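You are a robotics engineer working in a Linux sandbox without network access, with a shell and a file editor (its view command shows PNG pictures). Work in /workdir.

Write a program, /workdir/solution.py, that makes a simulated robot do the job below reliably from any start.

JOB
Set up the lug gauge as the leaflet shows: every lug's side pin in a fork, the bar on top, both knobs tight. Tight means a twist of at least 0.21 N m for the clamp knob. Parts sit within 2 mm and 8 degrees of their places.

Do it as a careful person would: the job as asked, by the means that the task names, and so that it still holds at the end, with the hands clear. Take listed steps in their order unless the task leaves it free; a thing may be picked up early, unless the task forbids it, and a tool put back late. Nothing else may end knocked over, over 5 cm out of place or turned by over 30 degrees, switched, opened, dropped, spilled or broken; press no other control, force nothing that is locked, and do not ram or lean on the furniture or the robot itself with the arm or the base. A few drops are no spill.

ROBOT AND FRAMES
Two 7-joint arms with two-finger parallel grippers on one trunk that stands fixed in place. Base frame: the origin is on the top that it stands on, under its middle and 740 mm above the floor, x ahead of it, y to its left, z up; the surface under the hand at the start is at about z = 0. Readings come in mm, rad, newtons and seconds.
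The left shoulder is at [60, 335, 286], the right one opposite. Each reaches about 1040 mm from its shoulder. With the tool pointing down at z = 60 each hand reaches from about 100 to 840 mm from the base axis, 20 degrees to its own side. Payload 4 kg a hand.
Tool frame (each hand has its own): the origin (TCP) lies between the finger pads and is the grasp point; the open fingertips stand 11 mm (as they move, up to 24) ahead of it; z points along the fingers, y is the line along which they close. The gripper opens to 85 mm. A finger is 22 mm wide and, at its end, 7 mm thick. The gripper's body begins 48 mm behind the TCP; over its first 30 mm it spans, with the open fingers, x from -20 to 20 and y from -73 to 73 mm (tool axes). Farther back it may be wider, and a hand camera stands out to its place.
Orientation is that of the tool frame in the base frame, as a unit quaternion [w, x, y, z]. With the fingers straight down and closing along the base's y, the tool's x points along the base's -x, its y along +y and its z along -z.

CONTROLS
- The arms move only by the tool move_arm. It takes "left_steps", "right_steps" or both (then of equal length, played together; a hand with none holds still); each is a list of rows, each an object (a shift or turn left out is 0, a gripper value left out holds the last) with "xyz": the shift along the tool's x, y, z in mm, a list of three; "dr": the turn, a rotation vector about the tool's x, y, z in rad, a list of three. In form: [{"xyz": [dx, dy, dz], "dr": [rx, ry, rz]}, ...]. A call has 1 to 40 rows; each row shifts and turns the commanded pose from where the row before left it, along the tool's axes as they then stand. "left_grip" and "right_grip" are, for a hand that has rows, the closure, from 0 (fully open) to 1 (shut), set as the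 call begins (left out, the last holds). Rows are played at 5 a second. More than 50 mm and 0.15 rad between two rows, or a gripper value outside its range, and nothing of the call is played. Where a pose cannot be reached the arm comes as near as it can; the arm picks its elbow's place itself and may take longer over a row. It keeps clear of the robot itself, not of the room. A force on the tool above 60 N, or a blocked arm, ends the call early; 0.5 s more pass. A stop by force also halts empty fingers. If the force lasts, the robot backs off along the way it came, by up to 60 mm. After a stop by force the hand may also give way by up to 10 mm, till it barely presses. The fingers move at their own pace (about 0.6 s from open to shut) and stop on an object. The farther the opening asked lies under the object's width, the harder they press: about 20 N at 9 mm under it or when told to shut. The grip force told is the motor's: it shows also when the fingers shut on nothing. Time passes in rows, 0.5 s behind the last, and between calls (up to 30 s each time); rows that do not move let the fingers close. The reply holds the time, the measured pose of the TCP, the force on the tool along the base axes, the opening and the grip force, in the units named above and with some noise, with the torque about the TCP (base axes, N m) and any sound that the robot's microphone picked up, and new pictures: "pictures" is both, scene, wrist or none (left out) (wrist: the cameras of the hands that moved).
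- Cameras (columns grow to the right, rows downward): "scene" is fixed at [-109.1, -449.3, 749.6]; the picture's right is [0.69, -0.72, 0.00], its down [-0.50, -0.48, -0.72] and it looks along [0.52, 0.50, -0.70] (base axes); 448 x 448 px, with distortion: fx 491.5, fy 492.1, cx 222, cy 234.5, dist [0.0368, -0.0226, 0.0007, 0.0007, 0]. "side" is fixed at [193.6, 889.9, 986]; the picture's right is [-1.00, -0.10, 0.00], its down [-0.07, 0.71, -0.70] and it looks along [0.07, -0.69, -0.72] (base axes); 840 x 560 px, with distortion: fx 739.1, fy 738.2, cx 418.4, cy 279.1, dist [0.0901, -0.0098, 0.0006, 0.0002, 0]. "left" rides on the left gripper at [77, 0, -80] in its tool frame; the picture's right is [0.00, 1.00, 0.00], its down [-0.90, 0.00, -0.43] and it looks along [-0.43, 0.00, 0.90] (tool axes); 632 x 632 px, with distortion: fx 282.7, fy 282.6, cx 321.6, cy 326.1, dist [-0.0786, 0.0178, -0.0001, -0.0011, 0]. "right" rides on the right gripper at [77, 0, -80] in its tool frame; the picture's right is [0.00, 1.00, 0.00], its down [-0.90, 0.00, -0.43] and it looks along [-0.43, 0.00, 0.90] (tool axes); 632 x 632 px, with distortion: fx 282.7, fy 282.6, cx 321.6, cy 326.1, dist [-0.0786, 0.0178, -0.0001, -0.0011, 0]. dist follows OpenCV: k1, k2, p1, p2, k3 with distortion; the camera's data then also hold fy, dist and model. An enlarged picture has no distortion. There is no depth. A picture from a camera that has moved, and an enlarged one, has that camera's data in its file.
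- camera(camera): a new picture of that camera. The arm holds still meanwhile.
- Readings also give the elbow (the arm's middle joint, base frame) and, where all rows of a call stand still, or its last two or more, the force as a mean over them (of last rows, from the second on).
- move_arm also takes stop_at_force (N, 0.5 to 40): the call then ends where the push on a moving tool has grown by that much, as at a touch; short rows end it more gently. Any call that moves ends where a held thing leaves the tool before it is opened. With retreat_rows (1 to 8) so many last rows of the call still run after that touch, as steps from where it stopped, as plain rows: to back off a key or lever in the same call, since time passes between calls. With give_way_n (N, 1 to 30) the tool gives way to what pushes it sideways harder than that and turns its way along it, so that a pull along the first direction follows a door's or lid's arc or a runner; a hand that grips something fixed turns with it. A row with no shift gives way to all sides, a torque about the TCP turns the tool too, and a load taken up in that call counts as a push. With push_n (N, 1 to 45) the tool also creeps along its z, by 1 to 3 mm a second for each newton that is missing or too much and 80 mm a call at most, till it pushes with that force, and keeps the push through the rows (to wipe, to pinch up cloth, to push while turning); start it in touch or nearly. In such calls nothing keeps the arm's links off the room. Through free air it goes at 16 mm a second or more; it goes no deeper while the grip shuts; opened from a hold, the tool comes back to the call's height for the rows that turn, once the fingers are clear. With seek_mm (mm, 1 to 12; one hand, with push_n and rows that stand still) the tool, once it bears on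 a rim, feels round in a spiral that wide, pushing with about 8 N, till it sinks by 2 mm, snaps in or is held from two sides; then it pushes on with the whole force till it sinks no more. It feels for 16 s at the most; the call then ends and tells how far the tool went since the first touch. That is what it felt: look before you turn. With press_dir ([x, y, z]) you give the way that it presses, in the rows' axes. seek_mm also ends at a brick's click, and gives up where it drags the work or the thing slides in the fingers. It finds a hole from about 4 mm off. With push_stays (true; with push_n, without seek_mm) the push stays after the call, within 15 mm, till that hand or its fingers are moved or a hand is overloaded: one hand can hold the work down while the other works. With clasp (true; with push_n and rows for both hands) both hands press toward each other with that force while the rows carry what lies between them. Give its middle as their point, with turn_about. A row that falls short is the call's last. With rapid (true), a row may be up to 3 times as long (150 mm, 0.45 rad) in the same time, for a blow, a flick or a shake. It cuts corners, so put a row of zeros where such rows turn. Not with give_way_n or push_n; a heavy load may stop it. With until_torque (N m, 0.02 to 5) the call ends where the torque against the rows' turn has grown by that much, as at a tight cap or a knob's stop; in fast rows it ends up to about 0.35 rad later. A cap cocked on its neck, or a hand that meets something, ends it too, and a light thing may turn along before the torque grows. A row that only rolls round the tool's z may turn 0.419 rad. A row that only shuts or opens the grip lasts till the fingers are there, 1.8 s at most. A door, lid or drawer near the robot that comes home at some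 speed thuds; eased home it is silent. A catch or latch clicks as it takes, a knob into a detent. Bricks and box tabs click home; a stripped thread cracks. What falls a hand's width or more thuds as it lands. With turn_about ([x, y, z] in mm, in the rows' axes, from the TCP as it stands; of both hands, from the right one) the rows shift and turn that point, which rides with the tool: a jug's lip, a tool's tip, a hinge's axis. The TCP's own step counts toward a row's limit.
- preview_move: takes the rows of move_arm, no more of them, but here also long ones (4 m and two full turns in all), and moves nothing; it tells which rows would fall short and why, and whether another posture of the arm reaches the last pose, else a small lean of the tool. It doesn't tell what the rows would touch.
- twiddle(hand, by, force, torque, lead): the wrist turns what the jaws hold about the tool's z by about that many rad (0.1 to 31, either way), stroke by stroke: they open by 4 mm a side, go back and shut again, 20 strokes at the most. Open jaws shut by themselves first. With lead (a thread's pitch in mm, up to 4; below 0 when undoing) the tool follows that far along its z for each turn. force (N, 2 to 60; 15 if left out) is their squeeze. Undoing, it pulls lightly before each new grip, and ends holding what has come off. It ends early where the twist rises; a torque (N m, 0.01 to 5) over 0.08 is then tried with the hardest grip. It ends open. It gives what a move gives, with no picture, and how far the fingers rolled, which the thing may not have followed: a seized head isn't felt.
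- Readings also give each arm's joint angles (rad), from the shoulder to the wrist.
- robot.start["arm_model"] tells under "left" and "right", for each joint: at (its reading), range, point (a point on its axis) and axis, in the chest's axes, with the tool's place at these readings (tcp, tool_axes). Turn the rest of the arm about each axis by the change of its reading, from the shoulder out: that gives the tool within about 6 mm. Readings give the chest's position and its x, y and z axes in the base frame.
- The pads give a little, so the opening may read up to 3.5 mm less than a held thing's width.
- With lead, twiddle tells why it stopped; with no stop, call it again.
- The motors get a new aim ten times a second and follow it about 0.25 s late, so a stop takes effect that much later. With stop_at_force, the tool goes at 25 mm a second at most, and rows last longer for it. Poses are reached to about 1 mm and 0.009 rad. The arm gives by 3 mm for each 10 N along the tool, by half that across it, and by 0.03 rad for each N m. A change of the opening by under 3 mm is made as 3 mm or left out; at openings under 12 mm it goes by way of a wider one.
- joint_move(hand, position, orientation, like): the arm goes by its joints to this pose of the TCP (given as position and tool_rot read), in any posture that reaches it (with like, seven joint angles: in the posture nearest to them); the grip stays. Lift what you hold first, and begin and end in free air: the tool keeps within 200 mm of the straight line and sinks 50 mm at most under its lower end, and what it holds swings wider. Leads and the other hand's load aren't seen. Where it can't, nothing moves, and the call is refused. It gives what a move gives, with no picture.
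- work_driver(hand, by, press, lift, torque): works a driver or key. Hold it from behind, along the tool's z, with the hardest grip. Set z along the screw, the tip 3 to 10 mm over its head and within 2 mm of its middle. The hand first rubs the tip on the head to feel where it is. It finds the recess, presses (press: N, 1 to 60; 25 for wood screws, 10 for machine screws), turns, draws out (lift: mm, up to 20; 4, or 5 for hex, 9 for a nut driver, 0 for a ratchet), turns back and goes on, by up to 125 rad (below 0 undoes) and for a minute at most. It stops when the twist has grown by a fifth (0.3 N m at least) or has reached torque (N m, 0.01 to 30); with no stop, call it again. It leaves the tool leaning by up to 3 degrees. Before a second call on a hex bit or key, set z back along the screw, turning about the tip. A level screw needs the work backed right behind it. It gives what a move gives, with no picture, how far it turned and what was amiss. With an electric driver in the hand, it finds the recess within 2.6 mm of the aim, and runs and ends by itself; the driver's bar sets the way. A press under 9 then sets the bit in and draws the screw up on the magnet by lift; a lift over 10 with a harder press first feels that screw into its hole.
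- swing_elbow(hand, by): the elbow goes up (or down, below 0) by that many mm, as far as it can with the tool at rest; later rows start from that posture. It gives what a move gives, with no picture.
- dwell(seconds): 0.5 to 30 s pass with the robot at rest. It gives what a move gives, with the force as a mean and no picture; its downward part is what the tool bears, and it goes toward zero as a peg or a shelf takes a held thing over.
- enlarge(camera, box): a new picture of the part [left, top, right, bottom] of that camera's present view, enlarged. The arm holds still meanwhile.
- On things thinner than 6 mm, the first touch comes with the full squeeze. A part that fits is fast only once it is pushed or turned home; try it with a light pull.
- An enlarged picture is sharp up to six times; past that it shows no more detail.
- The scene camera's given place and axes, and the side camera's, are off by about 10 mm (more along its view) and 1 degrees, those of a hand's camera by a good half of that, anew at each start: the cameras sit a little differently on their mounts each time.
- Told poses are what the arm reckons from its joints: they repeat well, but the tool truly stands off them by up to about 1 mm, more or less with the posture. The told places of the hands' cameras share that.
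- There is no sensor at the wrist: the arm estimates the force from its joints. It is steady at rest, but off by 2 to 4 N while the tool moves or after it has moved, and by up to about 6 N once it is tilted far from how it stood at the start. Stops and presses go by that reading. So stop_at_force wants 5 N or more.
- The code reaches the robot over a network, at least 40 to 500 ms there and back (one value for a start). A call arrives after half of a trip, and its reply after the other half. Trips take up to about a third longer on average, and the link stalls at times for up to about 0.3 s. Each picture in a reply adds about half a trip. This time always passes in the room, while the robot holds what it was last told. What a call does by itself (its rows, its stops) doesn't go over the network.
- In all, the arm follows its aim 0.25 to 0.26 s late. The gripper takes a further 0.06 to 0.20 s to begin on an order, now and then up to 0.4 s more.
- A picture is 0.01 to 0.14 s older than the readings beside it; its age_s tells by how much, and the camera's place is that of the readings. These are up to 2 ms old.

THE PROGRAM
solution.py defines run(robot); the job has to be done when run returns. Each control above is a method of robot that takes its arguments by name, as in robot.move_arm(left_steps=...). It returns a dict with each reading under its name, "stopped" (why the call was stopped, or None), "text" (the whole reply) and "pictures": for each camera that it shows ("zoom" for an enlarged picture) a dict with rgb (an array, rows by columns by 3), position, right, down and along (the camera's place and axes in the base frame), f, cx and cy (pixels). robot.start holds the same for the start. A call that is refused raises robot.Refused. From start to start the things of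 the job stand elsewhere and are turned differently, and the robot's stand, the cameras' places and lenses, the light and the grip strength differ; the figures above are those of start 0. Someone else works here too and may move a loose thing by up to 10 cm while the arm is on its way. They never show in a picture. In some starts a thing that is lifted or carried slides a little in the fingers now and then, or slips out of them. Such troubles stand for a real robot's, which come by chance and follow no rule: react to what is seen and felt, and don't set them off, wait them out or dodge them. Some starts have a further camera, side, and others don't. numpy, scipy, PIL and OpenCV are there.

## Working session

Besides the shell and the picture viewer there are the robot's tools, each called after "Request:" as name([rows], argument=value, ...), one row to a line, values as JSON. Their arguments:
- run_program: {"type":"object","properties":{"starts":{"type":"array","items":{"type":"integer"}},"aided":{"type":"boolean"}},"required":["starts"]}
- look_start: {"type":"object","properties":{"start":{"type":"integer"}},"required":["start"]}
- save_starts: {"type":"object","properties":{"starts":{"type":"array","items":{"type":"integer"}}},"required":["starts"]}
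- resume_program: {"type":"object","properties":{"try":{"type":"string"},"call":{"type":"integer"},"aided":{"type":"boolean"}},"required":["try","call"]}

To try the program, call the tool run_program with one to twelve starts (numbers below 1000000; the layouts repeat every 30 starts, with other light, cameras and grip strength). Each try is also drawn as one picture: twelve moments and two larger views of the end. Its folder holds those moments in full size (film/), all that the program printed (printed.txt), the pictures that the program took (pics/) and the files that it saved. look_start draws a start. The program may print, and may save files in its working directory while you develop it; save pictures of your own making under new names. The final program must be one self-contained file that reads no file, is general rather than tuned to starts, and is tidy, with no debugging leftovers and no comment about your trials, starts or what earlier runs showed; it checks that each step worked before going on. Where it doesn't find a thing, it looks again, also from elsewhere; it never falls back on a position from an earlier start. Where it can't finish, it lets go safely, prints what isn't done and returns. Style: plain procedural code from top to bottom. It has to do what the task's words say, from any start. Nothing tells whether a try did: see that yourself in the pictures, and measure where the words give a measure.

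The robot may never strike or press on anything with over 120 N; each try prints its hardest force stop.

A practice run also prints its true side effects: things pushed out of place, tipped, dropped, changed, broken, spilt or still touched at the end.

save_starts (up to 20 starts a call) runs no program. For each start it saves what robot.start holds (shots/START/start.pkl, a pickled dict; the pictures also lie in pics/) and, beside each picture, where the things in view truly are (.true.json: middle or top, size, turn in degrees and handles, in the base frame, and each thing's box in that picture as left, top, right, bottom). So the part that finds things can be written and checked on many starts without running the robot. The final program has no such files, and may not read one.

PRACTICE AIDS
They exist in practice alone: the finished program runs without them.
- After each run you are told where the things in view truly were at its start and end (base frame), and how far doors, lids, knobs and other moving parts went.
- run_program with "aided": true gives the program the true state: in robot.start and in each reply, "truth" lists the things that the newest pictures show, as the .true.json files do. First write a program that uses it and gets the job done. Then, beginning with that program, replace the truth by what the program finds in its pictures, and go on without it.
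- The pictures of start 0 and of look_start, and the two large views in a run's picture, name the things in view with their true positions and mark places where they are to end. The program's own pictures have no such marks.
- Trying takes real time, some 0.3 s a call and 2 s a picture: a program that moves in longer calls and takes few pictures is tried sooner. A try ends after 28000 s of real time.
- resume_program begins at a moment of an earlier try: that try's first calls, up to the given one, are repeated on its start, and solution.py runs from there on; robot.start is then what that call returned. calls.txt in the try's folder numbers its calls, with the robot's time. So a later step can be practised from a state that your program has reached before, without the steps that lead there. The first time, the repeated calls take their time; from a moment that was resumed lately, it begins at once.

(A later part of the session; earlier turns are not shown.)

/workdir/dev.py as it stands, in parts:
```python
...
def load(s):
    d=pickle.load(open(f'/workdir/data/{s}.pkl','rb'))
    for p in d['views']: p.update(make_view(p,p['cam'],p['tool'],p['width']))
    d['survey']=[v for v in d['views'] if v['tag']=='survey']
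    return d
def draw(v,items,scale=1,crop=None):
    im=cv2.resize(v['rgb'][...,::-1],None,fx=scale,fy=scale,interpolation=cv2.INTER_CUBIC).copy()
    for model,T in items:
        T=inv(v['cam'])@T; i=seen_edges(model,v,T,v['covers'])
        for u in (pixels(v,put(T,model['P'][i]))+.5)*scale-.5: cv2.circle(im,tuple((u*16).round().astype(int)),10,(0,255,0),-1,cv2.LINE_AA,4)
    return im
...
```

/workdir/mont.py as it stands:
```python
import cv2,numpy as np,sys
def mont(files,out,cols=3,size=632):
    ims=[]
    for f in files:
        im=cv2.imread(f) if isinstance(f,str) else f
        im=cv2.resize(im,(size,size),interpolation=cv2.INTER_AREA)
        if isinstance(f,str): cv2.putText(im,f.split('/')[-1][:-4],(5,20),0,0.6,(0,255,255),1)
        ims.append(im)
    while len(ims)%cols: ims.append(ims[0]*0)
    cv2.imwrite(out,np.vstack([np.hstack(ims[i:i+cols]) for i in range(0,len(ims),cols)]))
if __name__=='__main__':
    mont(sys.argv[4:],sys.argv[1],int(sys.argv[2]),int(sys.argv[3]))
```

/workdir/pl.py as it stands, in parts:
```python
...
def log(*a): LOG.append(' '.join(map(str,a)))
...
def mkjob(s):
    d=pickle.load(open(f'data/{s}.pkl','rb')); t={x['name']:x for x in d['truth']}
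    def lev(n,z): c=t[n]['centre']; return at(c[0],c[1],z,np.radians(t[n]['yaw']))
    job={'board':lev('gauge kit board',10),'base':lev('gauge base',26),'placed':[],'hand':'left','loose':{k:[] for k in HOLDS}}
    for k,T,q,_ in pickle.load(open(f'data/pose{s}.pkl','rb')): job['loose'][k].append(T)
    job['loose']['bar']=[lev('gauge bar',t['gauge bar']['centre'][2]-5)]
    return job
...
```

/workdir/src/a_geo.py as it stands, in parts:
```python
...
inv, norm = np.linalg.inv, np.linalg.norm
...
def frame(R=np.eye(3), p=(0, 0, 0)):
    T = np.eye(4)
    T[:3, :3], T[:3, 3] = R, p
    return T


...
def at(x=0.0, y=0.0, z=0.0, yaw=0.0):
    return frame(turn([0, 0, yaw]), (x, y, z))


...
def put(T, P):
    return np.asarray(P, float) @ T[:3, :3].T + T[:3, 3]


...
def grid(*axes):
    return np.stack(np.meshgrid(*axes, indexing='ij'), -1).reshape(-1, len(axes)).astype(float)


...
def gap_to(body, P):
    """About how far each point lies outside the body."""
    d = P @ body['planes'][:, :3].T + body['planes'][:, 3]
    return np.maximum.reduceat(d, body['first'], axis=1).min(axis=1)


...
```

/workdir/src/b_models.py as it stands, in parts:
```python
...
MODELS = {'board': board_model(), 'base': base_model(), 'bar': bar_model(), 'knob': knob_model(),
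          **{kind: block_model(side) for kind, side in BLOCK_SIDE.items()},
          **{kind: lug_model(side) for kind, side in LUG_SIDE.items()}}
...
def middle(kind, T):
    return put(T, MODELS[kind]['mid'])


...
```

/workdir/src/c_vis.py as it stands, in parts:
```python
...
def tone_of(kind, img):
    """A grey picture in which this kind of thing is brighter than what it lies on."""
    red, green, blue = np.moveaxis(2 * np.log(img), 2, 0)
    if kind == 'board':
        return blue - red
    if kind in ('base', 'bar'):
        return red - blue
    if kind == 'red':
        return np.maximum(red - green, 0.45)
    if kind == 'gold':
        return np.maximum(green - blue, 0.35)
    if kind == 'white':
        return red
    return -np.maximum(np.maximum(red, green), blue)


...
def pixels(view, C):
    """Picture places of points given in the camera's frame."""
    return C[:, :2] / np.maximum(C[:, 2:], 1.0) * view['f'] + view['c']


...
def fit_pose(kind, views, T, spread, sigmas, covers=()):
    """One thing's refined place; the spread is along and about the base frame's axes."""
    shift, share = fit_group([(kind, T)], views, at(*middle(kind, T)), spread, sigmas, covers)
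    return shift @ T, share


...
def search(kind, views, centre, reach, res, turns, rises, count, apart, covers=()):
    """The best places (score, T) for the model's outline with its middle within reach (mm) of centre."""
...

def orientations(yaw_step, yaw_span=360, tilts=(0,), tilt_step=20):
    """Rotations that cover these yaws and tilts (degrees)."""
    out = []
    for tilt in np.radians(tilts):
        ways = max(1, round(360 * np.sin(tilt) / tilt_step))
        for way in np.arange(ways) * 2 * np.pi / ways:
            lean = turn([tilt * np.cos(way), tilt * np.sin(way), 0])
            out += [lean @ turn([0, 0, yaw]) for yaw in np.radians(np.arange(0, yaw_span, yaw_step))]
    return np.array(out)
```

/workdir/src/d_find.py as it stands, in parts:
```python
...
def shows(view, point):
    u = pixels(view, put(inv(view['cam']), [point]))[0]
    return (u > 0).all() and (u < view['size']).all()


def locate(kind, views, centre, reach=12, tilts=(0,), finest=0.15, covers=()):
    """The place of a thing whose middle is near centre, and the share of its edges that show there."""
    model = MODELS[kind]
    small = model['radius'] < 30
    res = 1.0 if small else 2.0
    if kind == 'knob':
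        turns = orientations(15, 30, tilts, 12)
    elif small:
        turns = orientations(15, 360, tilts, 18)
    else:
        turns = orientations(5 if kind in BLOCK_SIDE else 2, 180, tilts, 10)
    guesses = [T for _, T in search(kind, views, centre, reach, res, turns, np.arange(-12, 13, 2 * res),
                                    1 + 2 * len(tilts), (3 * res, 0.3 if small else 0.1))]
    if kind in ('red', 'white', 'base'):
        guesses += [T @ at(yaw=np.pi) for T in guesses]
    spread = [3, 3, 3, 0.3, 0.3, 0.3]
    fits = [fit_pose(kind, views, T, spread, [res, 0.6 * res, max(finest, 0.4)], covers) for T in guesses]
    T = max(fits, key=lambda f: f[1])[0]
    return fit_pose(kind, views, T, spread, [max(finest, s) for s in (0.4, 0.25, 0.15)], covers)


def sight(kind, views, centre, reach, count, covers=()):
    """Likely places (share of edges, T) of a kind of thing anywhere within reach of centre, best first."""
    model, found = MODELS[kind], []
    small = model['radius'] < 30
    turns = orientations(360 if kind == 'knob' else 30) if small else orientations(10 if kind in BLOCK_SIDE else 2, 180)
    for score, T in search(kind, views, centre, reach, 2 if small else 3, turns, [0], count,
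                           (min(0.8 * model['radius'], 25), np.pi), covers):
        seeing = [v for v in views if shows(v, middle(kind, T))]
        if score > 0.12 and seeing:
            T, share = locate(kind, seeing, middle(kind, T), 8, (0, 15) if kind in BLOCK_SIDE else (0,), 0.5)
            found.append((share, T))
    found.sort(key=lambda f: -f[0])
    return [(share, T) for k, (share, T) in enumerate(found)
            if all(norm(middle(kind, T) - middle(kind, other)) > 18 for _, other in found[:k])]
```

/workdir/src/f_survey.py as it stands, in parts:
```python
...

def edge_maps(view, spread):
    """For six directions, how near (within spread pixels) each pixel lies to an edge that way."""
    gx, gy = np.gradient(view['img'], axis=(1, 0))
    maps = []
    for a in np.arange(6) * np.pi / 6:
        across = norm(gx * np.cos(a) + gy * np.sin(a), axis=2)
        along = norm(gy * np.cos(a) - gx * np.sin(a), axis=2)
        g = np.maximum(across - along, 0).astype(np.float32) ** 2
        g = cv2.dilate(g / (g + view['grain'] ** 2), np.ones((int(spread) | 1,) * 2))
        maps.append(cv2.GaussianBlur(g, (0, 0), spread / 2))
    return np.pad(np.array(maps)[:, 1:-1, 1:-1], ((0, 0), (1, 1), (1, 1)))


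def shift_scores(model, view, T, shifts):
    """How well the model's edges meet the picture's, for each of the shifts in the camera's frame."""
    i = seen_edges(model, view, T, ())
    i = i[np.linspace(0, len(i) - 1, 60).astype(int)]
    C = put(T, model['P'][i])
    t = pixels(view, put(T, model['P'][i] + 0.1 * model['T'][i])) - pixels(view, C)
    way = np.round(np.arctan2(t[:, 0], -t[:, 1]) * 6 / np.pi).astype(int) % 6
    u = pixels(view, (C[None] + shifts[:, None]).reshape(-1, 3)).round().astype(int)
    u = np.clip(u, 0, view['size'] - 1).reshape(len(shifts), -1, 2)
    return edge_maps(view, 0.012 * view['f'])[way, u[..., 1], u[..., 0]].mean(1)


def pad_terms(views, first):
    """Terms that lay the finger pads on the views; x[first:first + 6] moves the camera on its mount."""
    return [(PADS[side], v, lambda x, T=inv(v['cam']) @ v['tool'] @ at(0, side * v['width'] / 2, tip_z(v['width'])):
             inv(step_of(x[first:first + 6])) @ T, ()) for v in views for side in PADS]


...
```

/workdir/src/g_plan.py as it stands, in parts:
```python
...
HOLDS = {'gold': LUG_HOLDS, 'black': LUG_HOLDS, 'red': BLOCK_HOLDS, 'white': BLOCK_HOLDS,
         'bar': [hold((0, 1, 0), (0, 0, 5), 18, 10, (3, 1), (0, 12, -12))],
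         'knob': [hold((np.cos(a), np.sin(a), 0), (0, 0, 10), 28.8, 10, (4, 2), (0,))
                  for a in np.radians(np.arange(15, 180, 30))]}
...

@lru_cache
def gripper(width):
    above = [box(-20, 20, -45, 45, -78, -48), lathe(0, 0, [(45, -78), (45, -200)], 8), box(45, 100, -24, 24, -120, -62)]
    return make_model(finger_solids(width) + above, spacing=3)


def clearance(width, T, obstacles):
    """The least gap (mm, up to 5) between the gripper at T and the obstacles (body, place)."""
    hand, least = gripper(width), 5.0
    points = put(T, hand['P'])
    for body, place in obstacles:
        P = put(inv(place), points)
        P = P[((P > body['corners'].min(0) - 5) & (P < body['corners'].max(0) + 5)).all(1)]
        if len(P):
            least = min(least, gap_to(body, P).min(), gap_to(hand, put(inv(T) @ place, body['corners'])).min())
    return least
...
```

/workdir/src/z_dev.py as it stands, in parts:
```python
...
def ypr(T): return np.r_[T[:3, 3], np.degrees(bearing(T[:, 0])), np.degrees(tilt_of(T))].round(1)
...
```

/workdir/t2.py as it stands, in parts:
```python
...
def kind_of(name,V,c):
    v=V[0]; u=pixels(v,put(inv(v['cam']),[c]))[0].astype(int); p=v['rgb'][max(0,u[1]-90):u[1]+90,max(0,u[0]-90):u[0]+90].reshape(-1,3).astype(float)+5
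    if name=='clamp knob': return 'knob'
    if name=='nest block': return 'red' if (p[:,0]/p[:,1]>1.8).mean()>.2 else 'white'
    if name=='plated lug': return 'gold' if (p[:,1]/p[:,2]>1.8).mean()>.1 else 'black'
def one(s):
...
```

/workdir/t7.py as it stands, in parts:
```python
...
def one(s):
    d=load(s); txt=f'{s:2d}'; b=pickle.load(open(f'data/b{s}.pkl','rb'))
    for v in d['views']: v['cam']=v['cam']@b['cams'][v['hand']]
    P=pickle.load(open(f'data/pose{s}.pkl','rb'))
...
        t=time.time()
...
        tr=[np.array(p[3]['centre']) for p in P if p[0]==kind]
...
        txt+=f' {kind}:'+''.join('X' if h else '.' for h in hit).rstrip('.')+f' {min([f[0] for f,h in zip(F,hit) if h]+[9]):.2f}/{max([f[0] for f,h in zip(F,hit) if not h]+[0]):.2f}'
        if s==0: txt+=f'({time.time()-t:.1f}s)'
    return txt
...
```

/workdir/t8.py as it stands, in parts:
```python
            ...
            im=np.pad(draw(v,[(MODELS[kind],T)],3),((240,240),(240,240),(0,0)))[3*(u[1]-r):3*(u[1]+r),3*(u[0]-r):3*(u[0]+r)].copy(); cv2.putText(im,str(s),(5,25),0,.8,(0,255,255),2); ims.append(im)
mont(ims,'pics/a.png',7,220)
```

```bash
cd /workdir && sed -i "1s/.*/exec(open('\/workdir\/dev.py').read())/" pl.py && time python pl.py
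```

```text
10 gold [463.  159.4  11.7 112.2  14.5] plan right 6.7 pitch 0 tcp [ 2.19 -8.   28.88] twist -0.42 0.76 span 623.0 2s
20 black [ 358.1 -273.9   12.     5.5   27.5] ASIDE plan left 13.3 pitch -15 tcp [14.02  0.   24.29] twist -1.62 -1.24 span 623.0 -> [243.4   7.5  20.   60.   25.8] 20s
20 black [243.4   7.5  10.   60.    0. ] plan right 2.4 pitch 0 tcp [ 0.  0. 29.] twist -1.6 0.85 span 394.0 21s
21 black [ 419.8 -160.2    4.4   84.2   41. ] ASIDE None -> None 27s
real	1m39.357s
user	3m13.720s
sys	0m0.749s
```

```bash
cd /workdir && cat > t9.py <<'E'
exec(open('pl.py').read().split("def one")[0])
ims=[]
for s,c in ((21,(420,-160)),(20,(358,-274))):
    d=load(s); b=pickle.load(open(f'data/b{s}.pkl','rb'))
    for v in d['views']: v['cam']=v['cam']@b['cams'][v['hand']]
    t=min([x for x in d['truth'] if x['name']=='plated lug'],key=lambda x:norm(np.array(x['centre'][:2])-c)); print(t)
    c=np.array(t['centre'])
    V=sorted([v for v in d['views'] if v['tag']!='survey' and shows(v,c)],key=lambda v:norm(pixels(v,put(inv(v['cam']),[c]))[0]-v['size']/2))[:2]
    for tl in ((0,18,36),range(54,181,18)):
        t0=time.time(); T,q=locate('black',V,c,18,tl); print(ypr(T),q,time.time()-t0)
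        ims+=[draw(v,[(MODELS['black'],T)]) for v in V]
    if s==21: pickle.dump(T,open('data/side21.pkl','wb'))
mont(ims,'pics/a.png',4,400)
E
python t9.py
```

```text
{'name': 'plated lug', 'centre': [425.0, -155.0, 20.0], 'size': [27.0, 21.0, 16.0], 'yaw': 83.0, 'tilt': 90, 'foot_top_z': [10.0, 31.0]}
[ 418.9 -159.9    4.9   82.9   43.8] 0.2550224558434836 1.075650930404663
[ 416.6 -158.5   29.4 -137.9  112. ] 0.3309429732914119 5.5379016399383545
{'name': 'plated lug', 'centre': [362.0, -269.0, 24.0], 'size': [27.0, 21.0, 16.0], 'yaw': 6.0, 'tilt': 28, 'foot_top_z': [10.0, 38.0]}
[ 358.3 -274.2   12.3    5.7   27.6] 0.6327526625172228 0.9525406360626221
[ 354.9 -276.2   18.7   11.   164.8] 0.31525564867856015 5.365184307098389
```

View /workdir/pics/a.png

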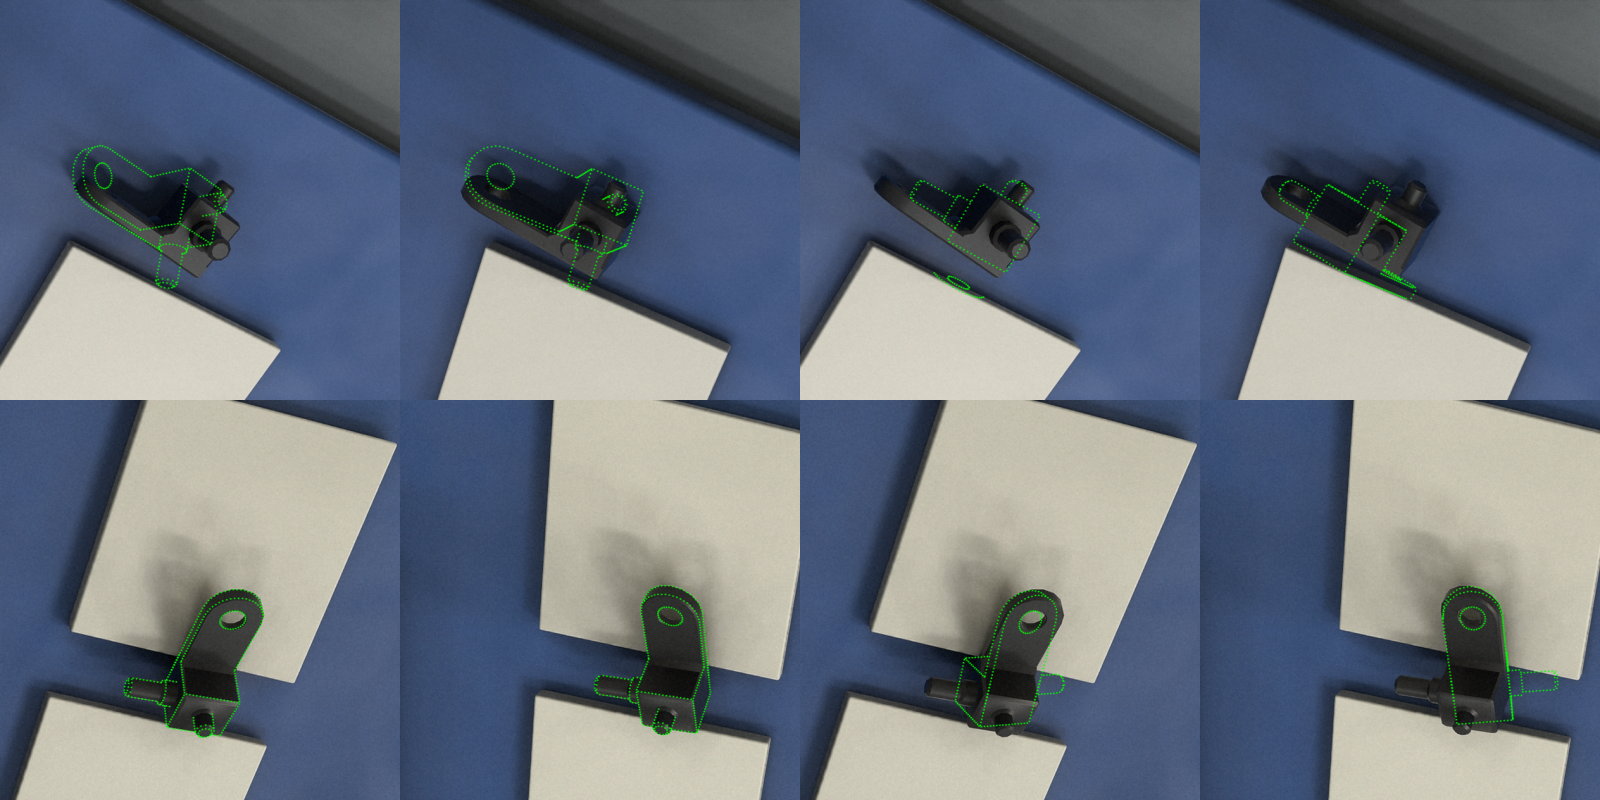

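```bash
cd /workdir && python - <<'E'
s=open('src/d_find.py').read()
s=s.replace('''def locate(kind, views, centre, reach=12, tilts=(0,), finest=0.15, covers=()):
    """The place of a thing whose middle is near centre, and the share of its edges that show there."""''','''@lru_cache
def rests(kind):
    """The rotations in which a part can lie on a level surface, the upright one first."""
    model = MODELS[kind]
    cells = grid(*np.linspace(model['corners'].min(0), model['corners'].max(0), 24).T)
    centre, hull, downs = cells[gap_to(model, cells) < 0.01].mean(0), ConvexHull(model['corners']), [np.array([0, 0, -1])]
    for corners, plane in zip(hull.simplices, hull.equations):
        weights = np.linalg.lstsq((model['corners'][corners] - centre).T, plane[:3], rcond=None)[0]
        if weights.min() > -1e-3 and max(np.dot(downs, plane[:3])) < 0.95:
            downs.append(plane[:3])
    return [Rotation.align_vectors([[0, 0, -1]], [down])[0].as_matrix() for down in downs]


def locate(kind, views, centre, reach=12, tilts=(0,), finest=0.15, covers=(), rest=np.eye(3)):
    """The place of a thing whose middle is near centre, and the share of its edges that show there."""''')
s=s.replace("""    if kind == 'knob':
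        turns = orientations(15, 30, tilts, 12)""","""    if kind == 'knob' and abs(rest[2, 2]) > 0.99:
        turns = orientations(15, 30, tilts, 12)""")
s=s.replace("search(kind, views, centre, reach, res, turns, np.arange","search(kind, views, centre, reach, res, turns @ rest, np.arange")
open('src/d_find.py','w').write(s)
s=open('t9.py').read()
s=s.replace("""for tl in ((0,18,36),range(54,181,18)):
        t0=time.time(); T,q=locate('black',V,c,18,tl); print(ypr(T),q,time.time()-t0)
        ims+=[draw(v,[(MODELS['black'],T)]) for v in V]""","""F=[]
    for R in rests('black'):
        t0=time.time(); T,q=locate('black',V,c,18,(0,18),rest=R); print(R[2],ypr(T),q,time.time()-t0); F.append((q,T))
    T=max(F,key=lambda f:f[0])[1]
    ims+=[draw(v,[(MODELS['black'],T)]) for v in V]""")
s+="for k in HOLDS: print(k,[R[2].round(2).tolist() for R in rests(k)])\n"
open('t9.py','w').write(s)
E
python t9.py
```

```text
{'name': 'plated lug', 'centre': [425.0, -155.0, 20.0], 'size': [27.0, 21.0, 16.0], 'yaw': 83.0, 'tilt': 90, 'foot_top_z': [10.0, 31.0]}
[0. 0. 1.] [ 428.  -162.6   13.4  110.8   14.8] 0.25009474768188544 0.42844295501708984
[ 0.42 -0.43 -0.8 ] [ 417.9 -166.    20.2   64.6  137.3] 0.2732811462554254 0.41540098190307617
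[-0.52  0.1  -0.85] [ 426.5 -149.2   22.5  -96.4  148.5] 0.26556973943814743 0.40045166015625
[-0.46 -0.4  -0.79] [ 418.7 -158.1   29.1 -131.6  119.5] 0.3081578074856432 0.4057168960571289
[-0.49 -0.87 -0.  ] [ 410.3 -161.3   15.4  -96.4  105.2] 0.3519418542242396 0.4111495018005371
[1. 0. 0.] [ 426.4 -161.6   15.8  139.9  102.6] 0.2712673859634478 0.4332699775695801
[0. 1. 0.] [ 418.6 -162.6   11.9   91.7   90.6] 0.2882443689161332 0.4315366744995117
{'name': 'plated lug', 'centre': [362.0, -269.0, 24.0], 'size': [27.0, 21.0, 16.0], 'yaw': 6.0, 'tilt': 28, 'foot_top_z': [10.0, 38.0]}
[0. 0. 1.] [ 358.3 -274.2   12.3    5.7   27.6] 0.6327526625172228 0.413616418838501
[ 0.42 -0.43 -0.8 ] [ 355.3 -273.8   20.6    3.2  165.9] 0.2991966334210186 0.4076995849609375
[-0.52  0.1  -0.85] [ 356.8 -269.2   22.9  -21.6  161.2] 0.2994531625822003 0.39824461936950684
[-0.46 -0.4  -0.79] [ 357.8 -268.6   24.5   99.7  146.2] 0.29777656868128993 0.4096801280975342
[-0.49 -0.87 -0.  ] [ 349.1 -271.5   19.8  -95.9  108.1] 0.3169988062902878 0.39893531799316406
[1. 0. 0.] [ 359.8 -272.1   10.4 -150.5  103.4] 0.2781637410429356 0.40128469467163086
[0. 1. 0.] [ 350.  -271.4   19.2   93.1  106.4] 0.36169964422553136 0.40639829635620117
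gold [[0.0, 0.0, 1.0], [-0.52, -0.14, -0.84], [-0.46, 0.4, -0.79], [0.42, 0.43, -0.8], [-0.49, 0.87, -0.0], [1.0, 0.0, 0.0], [-0.0, -1.0, 0.0]]
black [[0.0, 0.0, 1.0], [0.42, -0.43, -0.8], [-0.52, 0.1, -0.85], [-0.46, -0.4, -0.79], [-0.49, -0.87, -0.0], [1.0, 0.0, 0.0], [0.0, 1.0, 0.0]]
red [[0.0, 0.0, 1.0], [0.0, 1.0, 0.0], [-1.0, 0.0, 0.0], [-0.0, -1.0, 0.0], [1.0, 0.0, 0.0], [0.0, 0.14, -0.99]]
white [[0.0, 0.0, 1.0], [-1.0, 0.0, 0.0], [0.0, 1.0, 0.0], [-0.0, -1.0, 0.0], [1.0, 0.0, 0.0], [0.0, 0.14, -0.99]]
bar [[0.0, 0.0, 1.0], [0.0, 1.0, 0.0], [-1.0, 0.0, 0.0], [1.0, 0.0, 0.0], [-0.0, -1.0, 0.0], [-0.0, 0.0, -1.0]]
knob [[0.0, 0.0, 1.0], [0.97, 0.26, -0.0], [0.97, -0.26, 0.0], [0.71, 0.71, 0.0], [0.26, 0.97, 0.0], [-0.26, 0.97, 0.0], [-0.97, -0.26, 0.0], [-0.71, -0.71, 0.0], [-0.97, 0.26, 0.0], [-0.71, 0.71, -0.0], [-0.0, 0.0, -1.0], [-0.26, -0.97, 0.0], [0.26, -0.97, 0.0], [0.71, -0.71, 0.0]]
```

```bash
cd /workdir && cat t7.py | head -30; cat > t10.py <<'E'
exec(open('pl.py').read().split("def one")[0])
old=tone_of
K=float(sys.argv[1])
def tone_of(kind,img):
    if kind in('black','knob'):
        red,green,blue=np.moveaxis(2*np.log(img),2,0)
        return -np.maximum(np.maximum(red,green),blue+K*(blue-red))
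    return old(kind,img)
def one(s):
    d=load(s); b=pickle.load(open(f'data/b{s}.pkl','rb')); out=[]
    for v in d['views']: v['cam']=v['cam']@b['cams'][v['hand']]
    P=pickle.load(open(f'data/pose{s}.pkl','rb'))
    for kind,n in (('black',3),('knob',2)):
        F=sight(kind,d['survey'],(320,90,17),520,14)
        for k,T0,q0,t in P:
            if k!=kind: continue
            c=np.array(t['centre'])
            rank=[i for i,(q,T) in enumerate(F) if norm(middle(kind,T)-c)<12]
            V=sorted([v for v in d['views'] if v['tag']!='survey' and shows(v,c)],key=lambda v:norm(pixels(v,put(inv(v['cam']),[c]))[0]-v['size']/2))[:2]
            T,q=locate(kind,V,c+[4,-3,2],18,(0,18,36))
            if s==21 and t['tilt']>80: T,q=locate(kind,V,c+[4,-3,2],18,(0,18),rest=rests(kind)[6])
            out.append((s,kind,rank[0] if rank else 99,n,q,q0))
    return out
with Pool(2) as p: R=sum(p.map(one,range(30)),[])
print(K,'bad rank',[r[:3] for r in R if r[2]>=r[3]]); print(' low',[(r[0],r[1],round(r[4],2),round(r[5],2)) for r in R if r[4]<0.45 or r[4]<r[5]-0.05])
E
time python t10.py 0; python t10.py 0.7;  python t10.py 1.5
```

```text
from dev import *
def one(s):
    d=load(s); txt=f'{s:2d}'; b=pickle.load(open(f'data/b{s}.pkl','rb'))
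    for v in d['views']: v['cam']=v['cam']@b['cams'][v['hand']]
    P=pickle.load(open(f'data/pose{s}.pkl','rb'))
    for kind,n in (('red',1),('white',4),('knob',14)):
        t=time.time()
        F=sight(kind,d['survey'],(320,90,17),520,n,[(BOARD_PADS,b['fixed']['board'][1],0),(MODELS['base'],b['fixed']['base'][1],0)] if kind=='white' else [])
        tr=[np.array(p[3]['centre']) for p in P if p[0]==kind]
        hit=[min(norm(middle(kind,T)-c) for c in tr)<15 for _,T in F]
        txt+=f' {kind}:'+''.join('X' if h else '.' for h in hit).rstrip('.')+f' {min([f[0] for f,h in zip(F,hit) if h]+[9]):.2f}/{max([f[0] for f,h in zip(F,hit) if not h]+[0]):.2f}'
        if s==0: txt+=f'({time.time()-t:.1f}s)'
    return txt
for t in Pool(2).imap(one,range(0,30)): print(t,flush=True)
0.0 bad rank [(4, 'knob', 99), (11, 'knob', 99), (16, 'black', 3), (21, 'black', 4), (25, 'knob', 2)]
 low [(5, 'black', 0.55, 0.61), (10, 'black', 0.6, 0.72), (11, 'knob', 0.53, 0.59), (14, 'black', 0.54, 0.62), (16, 'black', 0.59, 0.64), (16, 'black', 0.55, 0.6), (18, 'black', 0.63, 0.68), (19, 'knob', 0.52, 0.6), (21, 'black', 0.28, 0.26), (22, 'knob', 0.6, 0.68), (22, 'knob', 0.58, 0.7)]
0.7 bad rank [(4, 'knob', 99), (11, 'knob', 99), (16, 'black', 3), (17, 'black', 4)]
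 low [(5, 'black', 0.55, 0.61), (10, 'black', 0.6, 0.72), (11, 'knob', 0.53, 0.59), (14, 'black', 0.54, 0.62), (16, 'black', 0.59, 0.64), (16, 'black', 0.55, 0.6), (18, 'black', 0.63, 0.68), (19, 'knob', 0.52, 0.6), (21, 'black', 0.34, 0.26), (22, 'knob', 0.6, 0.68), (22, 'knob', 0.58, 0.7)]
1.5 bad rank [(4, 'knob', 99), (7, 'black', 3), (11, 'knob', 99), (13, 'black', 3), (16, 'black', 3), (21, 'black', 4), (22, 'black', 3), (27, 'knob', 2)]
 low [(5, 'black', 0.55, 0.61), (10, 'black', 0.6, 0.72), (11, 'knob', 0.54, 0.59), (14, 'black', 0.54, 0.62), (16, 'black', 0.59, 0.64), (16, 'black', 0.55, 0.6), (18, 'black', 0.63, 0.68), (19, 'knob', 0.52, 0.6), (22, 'knob', 0.6, 0.68), (22, 'knob', 0.58, 0.7)]
real	1m38.383s
user	3m0.989s
sys	0m3.553s
```

```bash
cd /workdir && python - <<'E'
s=open('src/d_find.py').read()
s=s.replace("1 + 2 * len(tilts), (3 * res","1 + 2 * len(tilts) + 6 * (rest[2, 2] < 0.99), (3 * res")
open('src/d_find.py','w').write(s)
E
cat > t11.py <<'E'
exec(open('t10.py').read().split("def one")[0].replace('.split("','.split("def one")[0])#') if 0 else open('pl.py').read().split("def one")[0])
old=tone_of
def tone_of(kind,img):
    if kind in('black','knob'):
        red,green,blue=np.moveaxis(2*np.log(img),2,0)
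        return -np.maximum(np.maximum(red,green),blue+K*(blue-red))
    return old(kind,img)
s=21;d=load(s); b=pickle.load(open(f'data/b{s}.pkl','rb'))
for v in d['views']: v['cam']=v['cam']@b['cams'][v['hand']]
c=np.array([425,-155,20.])
V=sorted([v for v in d['views'] if v['tag']!='survey' and shows(v,c)],key=lambda v:norm(pixels(v,put(inv(v['cam']),[c]))[0]-v['size']/2))[:2]
ims=[]
for K in (0,0.7,1,1.5):
    t0=time.time(); T,q=locate('black',V,c+[4,-3,2],18,(0,18),rest=rests('black')[6]); print(K,ypr(T),q,time.time()-t0)
    t=tone_of('black',V[0]['img']); ims.append(cv2.cvtColor(np.clip((t-t.min())/(np.ptp(t))*255,0,255).astype(np.uint8),8))
pickle.dump(T,open('data/side21.pkl','wb'))
K=0.7
for s in (4,11):
    d=load(s); b=pickle.load(open(f'data/b{s}.pkl','rb'))
    for v in d['views']: v['cam']=v['cam']@b['cams'][v['hand']]
    F=sight('knob',d['survey'],(320,90,17),520,14)
    for k,T0,q0,t in pickle.load(open(f'data/pose{s}.pkl','rb')):
        c=np.array(t['centre'])
        if k=='knob' and min(norm(middle(k,T)-c) for q,T in F)>12:
            print(s,t,[(round(q,2),middle(k,T).round()) for q,T in F[:4]])
            for v in [v for v in d['survey'] if shows(v,c)][:2]:
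                u=pixels(v,put(inv(v['cam']),[c]))[0].astype(int)+80; r=60
                ims.append(np.pad(v['rgb'][...,::-1],((80,80),(80,80),(0,0)))[u[1]-r:u[1]+r,u[0]-r:u[0]+r].copy())
mont(ims,'pics/a.png',4,400)
E
python t11.py
```

```text
0 [ 416.1 -161.5   11.2   84.8   83.7] 0.27982828047597985 0.6110122203826904
0.7 [ 416.8 -162.4   18.3   85.1   82.7] 0.3365308585264449 0.5880188941955566
1 [ 416.8 -162.4   18.3   85.1   82.7] 0.3365308585264449 0.5362517833709717
1.5 [ 415.7 -162.9   16.2   82.8   89.7] 0.5801870760585887 0.5963146686553955
4 {'name': 'clamp knob', 'centre': [305.0, -323.0, 18.0], 'size': [30.0, 30.0, 15.0], 'yaw': -87.0, 'tilt': 0, 'foot_top_z': [10.0, 25.0]} [(0.7, array([ 300., -327.,    3.])), (0.56, array([387., 294.,  18.])), (0.34, array([409., 117.,  22.])), (0.34, array([ 377., -218.,    7.]))]
11 {'name': 'clamp knob', 'centre': [446.0, -324.0, 18.0], 'size': [30.0, 30.0, 15.0], 'yaw': -80.0, 'tilt': 0, 'foot_top_z': [10.0, 25.0]} [(0.57, array([ 448., -329.,    6.])), (0.53, array([487., 203.,  18.])), (0.29, array([475., 108.,  17.])), (0.27, array([350., 171.,  16.]))]
```

View /workdir/pics/a.png

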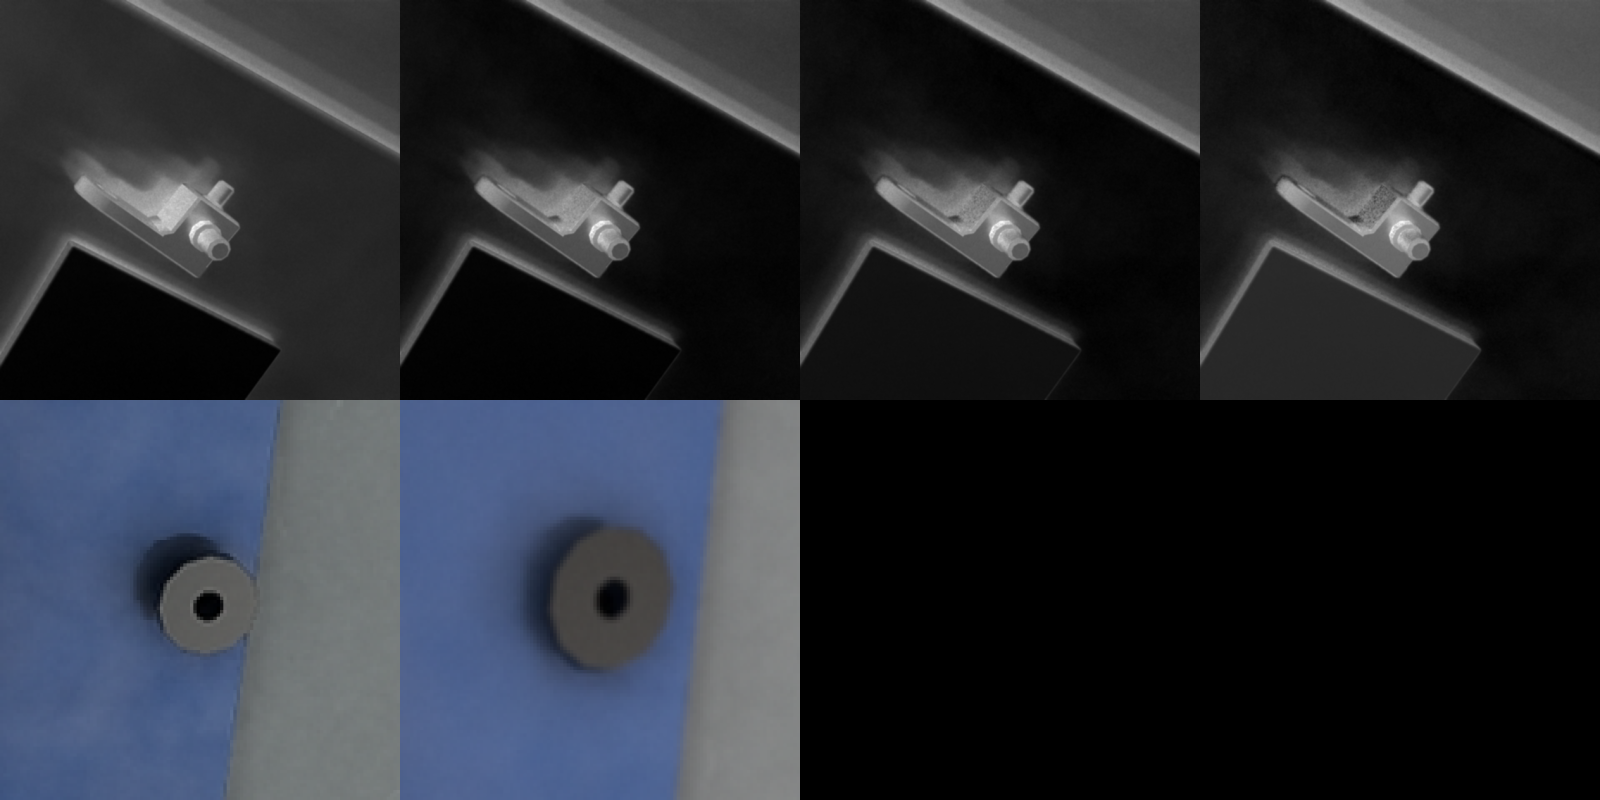

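```bash
cd /workdir && python - <<'E'
s=open('src/f_survey.py').read()
blk=s[s.index("def edge_maps"):s.index("def pad_terms")]
s=s.replace(blk,"")
open('src/f_survey.py','w').write(s)
blk=blk.replace("    return edge_maps(view, 0.012 * view['f'])[way, u[..., 1], u[..., 0]].mean(1)","    if 'edges' not in view:\n        view['edges'] = edge_maps(view, 0.012 * view['f'])\n    return view['edges'][way, u[..., 1], u[..., 0]].mean(1)")
blk=blk.replace("    i = i[np.linspace(0, len(i) - 1, 60).astype(int)]","    if not len(i):\n        return np.zeros(len(shifts))\n    i = i[np.linspace(0, len(i) - 1, 60).astype(int)]")
s=open('src/c_vis.py').read()
s=s.replace("def orientations(",blk+"def orientations(")
s=s.replace("return -np.maximum(np.maximum(red, green), blue)","return -np.maximum(np.maximum(red, green), blue + 0.5 * (blue - red))")
open('src/c_vis.py','w').write(s)
s=open('src/d_find.py').read()
s=s.replace("1 + 2 * len(tilts) + 6 * (rest[2, 2] < 0.99), (3 * res","1 + 2 * len(tilts), (3 * res").replace(", rest=np.eye(3)","").replace(" and abs(rest[2, 2]) > 0.99","").replace("turns @ rest","turns")
s=s.replace("def sight(",'''def locate_tumbled(kind, views, centre):
    """Like locate, but by inner edges too, for a part that may lie on any of its sides."""
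    model, guesses = MODELS[kind], []
    shifts = grid(np.arange(-15, 16, 1.5), np.arange(-15, 16, 1.5), np.arange(-10, 11, 2.5))
    for rest in rests(kind):
        for R in orientations(12 if model['radius'] < 30 else 3) @ rest:
            T = frame(R, centre - R @ model['mid'])
            scores = sum(shift_scores(model, v, inv(v['cam']) @ T, shifts @ v['cam'][:3, :3]) for v in views)
            guesses.append((scores.max(), at(*shifts[scores.argmax()]) @ T))
    spread = [3, 3, 3, 0.3, 0.3, 0.3]
    guesses.sort(key=lambda g: -g[0])
    T, _ = max((fit_pose(kind, views, T, spread, [1.2, 0.8, 0.6, 0.4]) for _, T in guesses[:25]), key=lambda f: f[1])
    return fit_pose(kind, views, T, spread, [0.4, 0.25, 0.15])


def sight(''')
open('src/d_find.py','w').write(s)
E
cat > t12.py <<'E'
exec(open('pl.py').read().split("def one")[0])
def one(s):
    d=load(s); b=pickle.load(open(f'data/b{s}.pkl','rb')); out=[]
    for v in d['views']: v['cam']=v['cam']@b['cams'][v['hand']]
    for k,T0,q0,t in pickle.load(open(f'data/pose{s}.pkl','rb')):
        if k not in ('gold','black','knob') or (s%5!=1 and t['tilt']<12): continue
        c=np.array(t['centre'])
        V=sorted([v for v in d['views'] if v['tag']!='survey' and shows(v,c)],key=lambda v:norm(pixels(v,put(inv(v['cam']),[c]))[0]-v['size']/2))[:2]
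        t0=time.time(); T,q=locate_tumbled(k,V,c+[4,-3,2])
        out.append(f"{s}{k[0]}{t['tilt']}:{q:.2f}/{q0:.2f}"+('' if q>0.47 else '!!')+(f'({time.time()-t0:.0f}s)' if s==1 else ''))
    return out
with Pool(2) as p: print(*sum(p.map(one,range(30),1),[]))
E
time python t12.py
```

```text
1g0:0.55/0.56(5s) 1g0:0.55/0.60(5s) 1g0:0.52/0.60(5s) 1b0:0.58/0.54(5s) 1b0:0.65/0.51(5s) 1b0:0.64/0.63(5s) 1k0:0.64/0.46(10s) 1k15:0.63/0.62(9s) 5g22:0.60/0.57 6g16:0.64/0.53 6g0:0.65/0.49 6g0:0.50/0.45 6b0:0.68/0.52 6b30:0.64/0.48 6b0:0.65/0.51 6k0:0.65/0.48 6k0:0.68/0.50 8g26:0.38/0.65!! 8k17:0.61/0.61 9g27:0.29/0.55!! 9k18:0.56/0.52 10g14:0.66/0.51 11g0:0.56/0.66 11g0:0.67/0.55 11g16:0.63/0.54 11b0:0.49/0.51 11b0:0.62/0.64 11b0:0.65/0.61 11k0:0.54/0.59 11k0:0.66/0.59 12k44:0.27/0.49!! 14g12:0.55/0.54 14b16:0.54/0.62 14b25:0.64/0.49 15b17:0.63/0.51 16g0:0.62/0.63 16g0:0.53/0.54 16g0:0.57/0.58 16b0:0.59/0.64 16b0:0.68/0.59 16b24:0.39/0.60!! 16k0:0.49/0.49 16k0:0.57/0.58 17g12:0.65/0.66 17g12:0.68/0.57 17b32:0.33/0.64!! 19g13:0.58/0.51 20b28:0.63/0.65 21g0:0.61/0.59 21g0:0.70/0.63 21g0:0.61/0.60 21b90:0.58/0.26 21b0:0.64/0.54 21b0:0.60/0.54 21k0:0.64/0.61 21k0:0.70/0.60 25b21:0.56/0.46 26g0:0.66/0.64 26g0:0.63/0.65 26g0:0.61/0.54 26b0:0.64/0.53 26b0:0.65/0.54 26b0:0.70/0.58 26k0:0.67/0.62 26k0:0.68/0.58
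real	3m35.633s
user	6m54.318s
sys	0m2.165s
```

```bash
cd /workdir
cat src/d_find.py | sed -n 1,70p; grep -n "missing\|seats()" src/*.py
```

```text
# ---------------------------------------------------------------- finding things

def shows(view, point):
    u = pixels(view, put(inv(view['cam']), [point]))[0]
    return (u > 0).all() and (u < view['size']).all()


@lru_cache
def rests(kind):
    """The rotations in which a part can lie on a level surface, the upright one first."""
    model = MODELS[kind]
    cells = grid(*np.linspace(model['corners'].min(0), model['corners'].max(0), 24).T)
    centre, hull, downs = cells[gap_to(model, cells) < 0.01].mean(0), ConvexHull(model['corners']), [np.array([0, 0, -1])]
    for corners, plane in zip(hull.simplices, hull.equations):
        weights = np.linalg.lstsq((model['corners'][corners] - centre).T, plane[:3], rcond=None)[0]
        if weights.min() > -1e-3 and max(np.dot(downs, plane[:3])) < 0.95:
            downs.append(plane[:3])
    return [Rotation.align_vectors([[0, 0, -1]], [down])[0].as_matrix() for down in downs]


def locate(kind, views, centre, reach=12, tilts=(0,), finest=0.15, covers=()):
    """The place of a thing whose middle is near centre, and the share of its edges that show there."""
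    model = MODELS[kind]
    small = model['radius'] < 30
    res = 1.0 if small else 2.0
    if kind == 'knob':
        turns = orientations(15, 30, tilts, 12)
    elif small:
        turns = orientations(15, 360, tilts, 18)
    else:
        turns = orientations(5 if kind in BLOCK_SIDE else 2, 180, tilts, 10)
    guesses = [T for _, T in search(kind, views, centre, reach, res, turns, np.arange(-12, 13, 2 * res),
                                    1 + 2 * len(tilts), (3 * res, 0.3 if small else 0.1))]
    if kind in ('red', 'white', 'base'):
        guesses += [T @ at(yaw=np.pi) for T in guesses]
    spread = [3, 3, 3, 0.3, 0.3, 0.3]
    fits = [fit_pose(kind, views, T, spread, [res, 0.6 * res, max(finest, 0.4)], covers) for T in guesses]
    T = max(fits, key=lambda f: f[1])[0]
    return fit_pose(kind, views, T, spread, [max(finest, s) for s in (0.4, 0.25, 0.15)], covers)


def locate_tumbled(kind, views, centre):
    """Like locate, but by inner edges too, for a part that may lie on any of its sides."""
    model, guesses = MODELS[kind], []
    shifts = grid(np.arange(-15, 16, 1.5), np.arange(-15, 16, 1.5), np.arange(-10, 11, 2.5))
    for rest in rests(kind):
        for R in orientations(12 if model['radius'] < 30 else 3) @ rest:
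            T = frame(R, centre - R @ model['mid'])
            scores = sum(shift_scores(model, v, inv(v['cam']) @ T, shifts @ v['cam'][:3, :3]) for v in views)
            guesses.append((scores.max(), at(*shifts[scores.argmax()]) @ T))
    spread = [3, 3, 3, 0.3, 0.3, 0.3]
    guesses.sort(key=lambda g: -g[0])
    T, _ = max((fit_pose(kind, views, T, spread, [1.2, 0.8, 0.6, 0.4]) for _, T in guesses[:25]), key=lambda f: f[1])
    return fit_pose(kind, views, T, spread, [0.4, 0.25, 0.15])


def sight(kind, views, centre, reach, count, covers=()):
    """Likely places (share of edges, T) of a kind of thing anywhere within reach of centre, best first."""
    model, found = MODELS[kind], []
    small = model['radius'] < 30
    turns = orientations(360 if kind == 'knob' else 30) if small else orientations(10 if kind in BLOCK_SIDE else 2, 180)
    for score, T in search(kind, views, centre, reach, 2 if small else 3, turns, [0], count,
                           (min(0.8 * model['radius'], 25), np.pi), covers):
        seeing = [v for v in views if shows(v, middle(kind, T))]
        if score > 0.12 and seeing:
            T, share = locate(kind, seeing, middle(kind, T), 8, (0, 15) if kind in BLOCK_SIDE else (0,), 0.5)
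            found.append((share, T))
    found.sort(key=lambda f: -f[0])
src/b_models.py:111:def missing(job, kind):
src/g_plan.py:46:    things += [(kind, T) for kind, found in job['loose'].items() for T in found[:max(0, missing(job, kind) - (kind == taken))]]
src/h_job.py:29:        for _ in range(min(len(job['loose'][kind]), missing(job, kind) + 1)):
src/h_job.py:162:            job['missing'][kind] -= 1
src/h_job.py:174:           'missing': {kind: sum(k == kind for k, _ in seats()) for kind in HOLDS}}
src/h_job.py:182:    for kind, seat in seats()[len(job['placed']):]:
```

```bash
cd /workdir && cat > t13.py <<'E'
exec(open('pl.py').read().split("def one")[0])
def goldness(views,T):
    P=put(T,np.vstack([grid((-3,0,3),(-3,0,3),(3,8)),grid((7,10,13),(-3,0,3),[1.2])]))
    vals=[]
    for v in views:
        u=np.clip(pixels(v,put(inv(v['cam']),P)),0,v['size']-1).astype(int); c=2*np.log(v['img'][u[:,1],u[:,0]])
        vals+=list(c[:,1]-c[:,2])
    return np.median(vals)
def one(s):
    d=load(s); b=pickle.load(open(f'data/b{s}.pkl','rb')); out=[]
    for v in d['views']: v['cam']=v['cam']@b['cams'][v['hand']]
    for k,T0,q0,t in pickle.load(open(f'data/pose{s}.pkl','rb')):
        if k not in ('gold','black'): continue
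        c=np.array(t['centre'])
        V=sorted([v for v in d['views'] if v['tag']!='survey' and shows(v,c)],key=lambda v:norm(pixels(v,put(inv(v['cam']),[c]))[0]-v['size']/2))[:2]
        T,q=locate(k,V,c,18,(0,18,36)); o='gold' if k=='black' else 'black'
        out.append((k,goldness(V,T),q,fit_pose(o,V,T,[3,3,3,.3,.3,.3],[.4,.25,.15])[1]))
    return out
with Pool(2) as p: R=sum(p.map(one,range(30),1),[])
for k in ('gold','black'):
    a=np.array([r[1:] for r in R if r[0]==k]); print(k,'tone',np.sort(a[:,0])[[0,1,2,-3,-2,-1]],'share',np.sort(a[:,1])[[0,1,2,3,-1]],'mirror',np.sort(a[:,2])[[0,-1]],'min diff',np.sort(a[:,1]-a[:,2])[:4])
E
python t13.py
```

```text
gold tone [1.01 1.01 1.03 1.25 1.25 1.28] share [0.44 0.49 0.49 0.5  0.72] mirror [0.37 0.61] min diff [0.03 0.05 0.05 0.05]
black tone [-0.25 -0.09 -0.09  0.08  0.08  0.09] share [0.27 0.49 0.52 0.52 0.73] mirror [0.27 0.61] min diff [0.   0.05 0.06 0.06]
```

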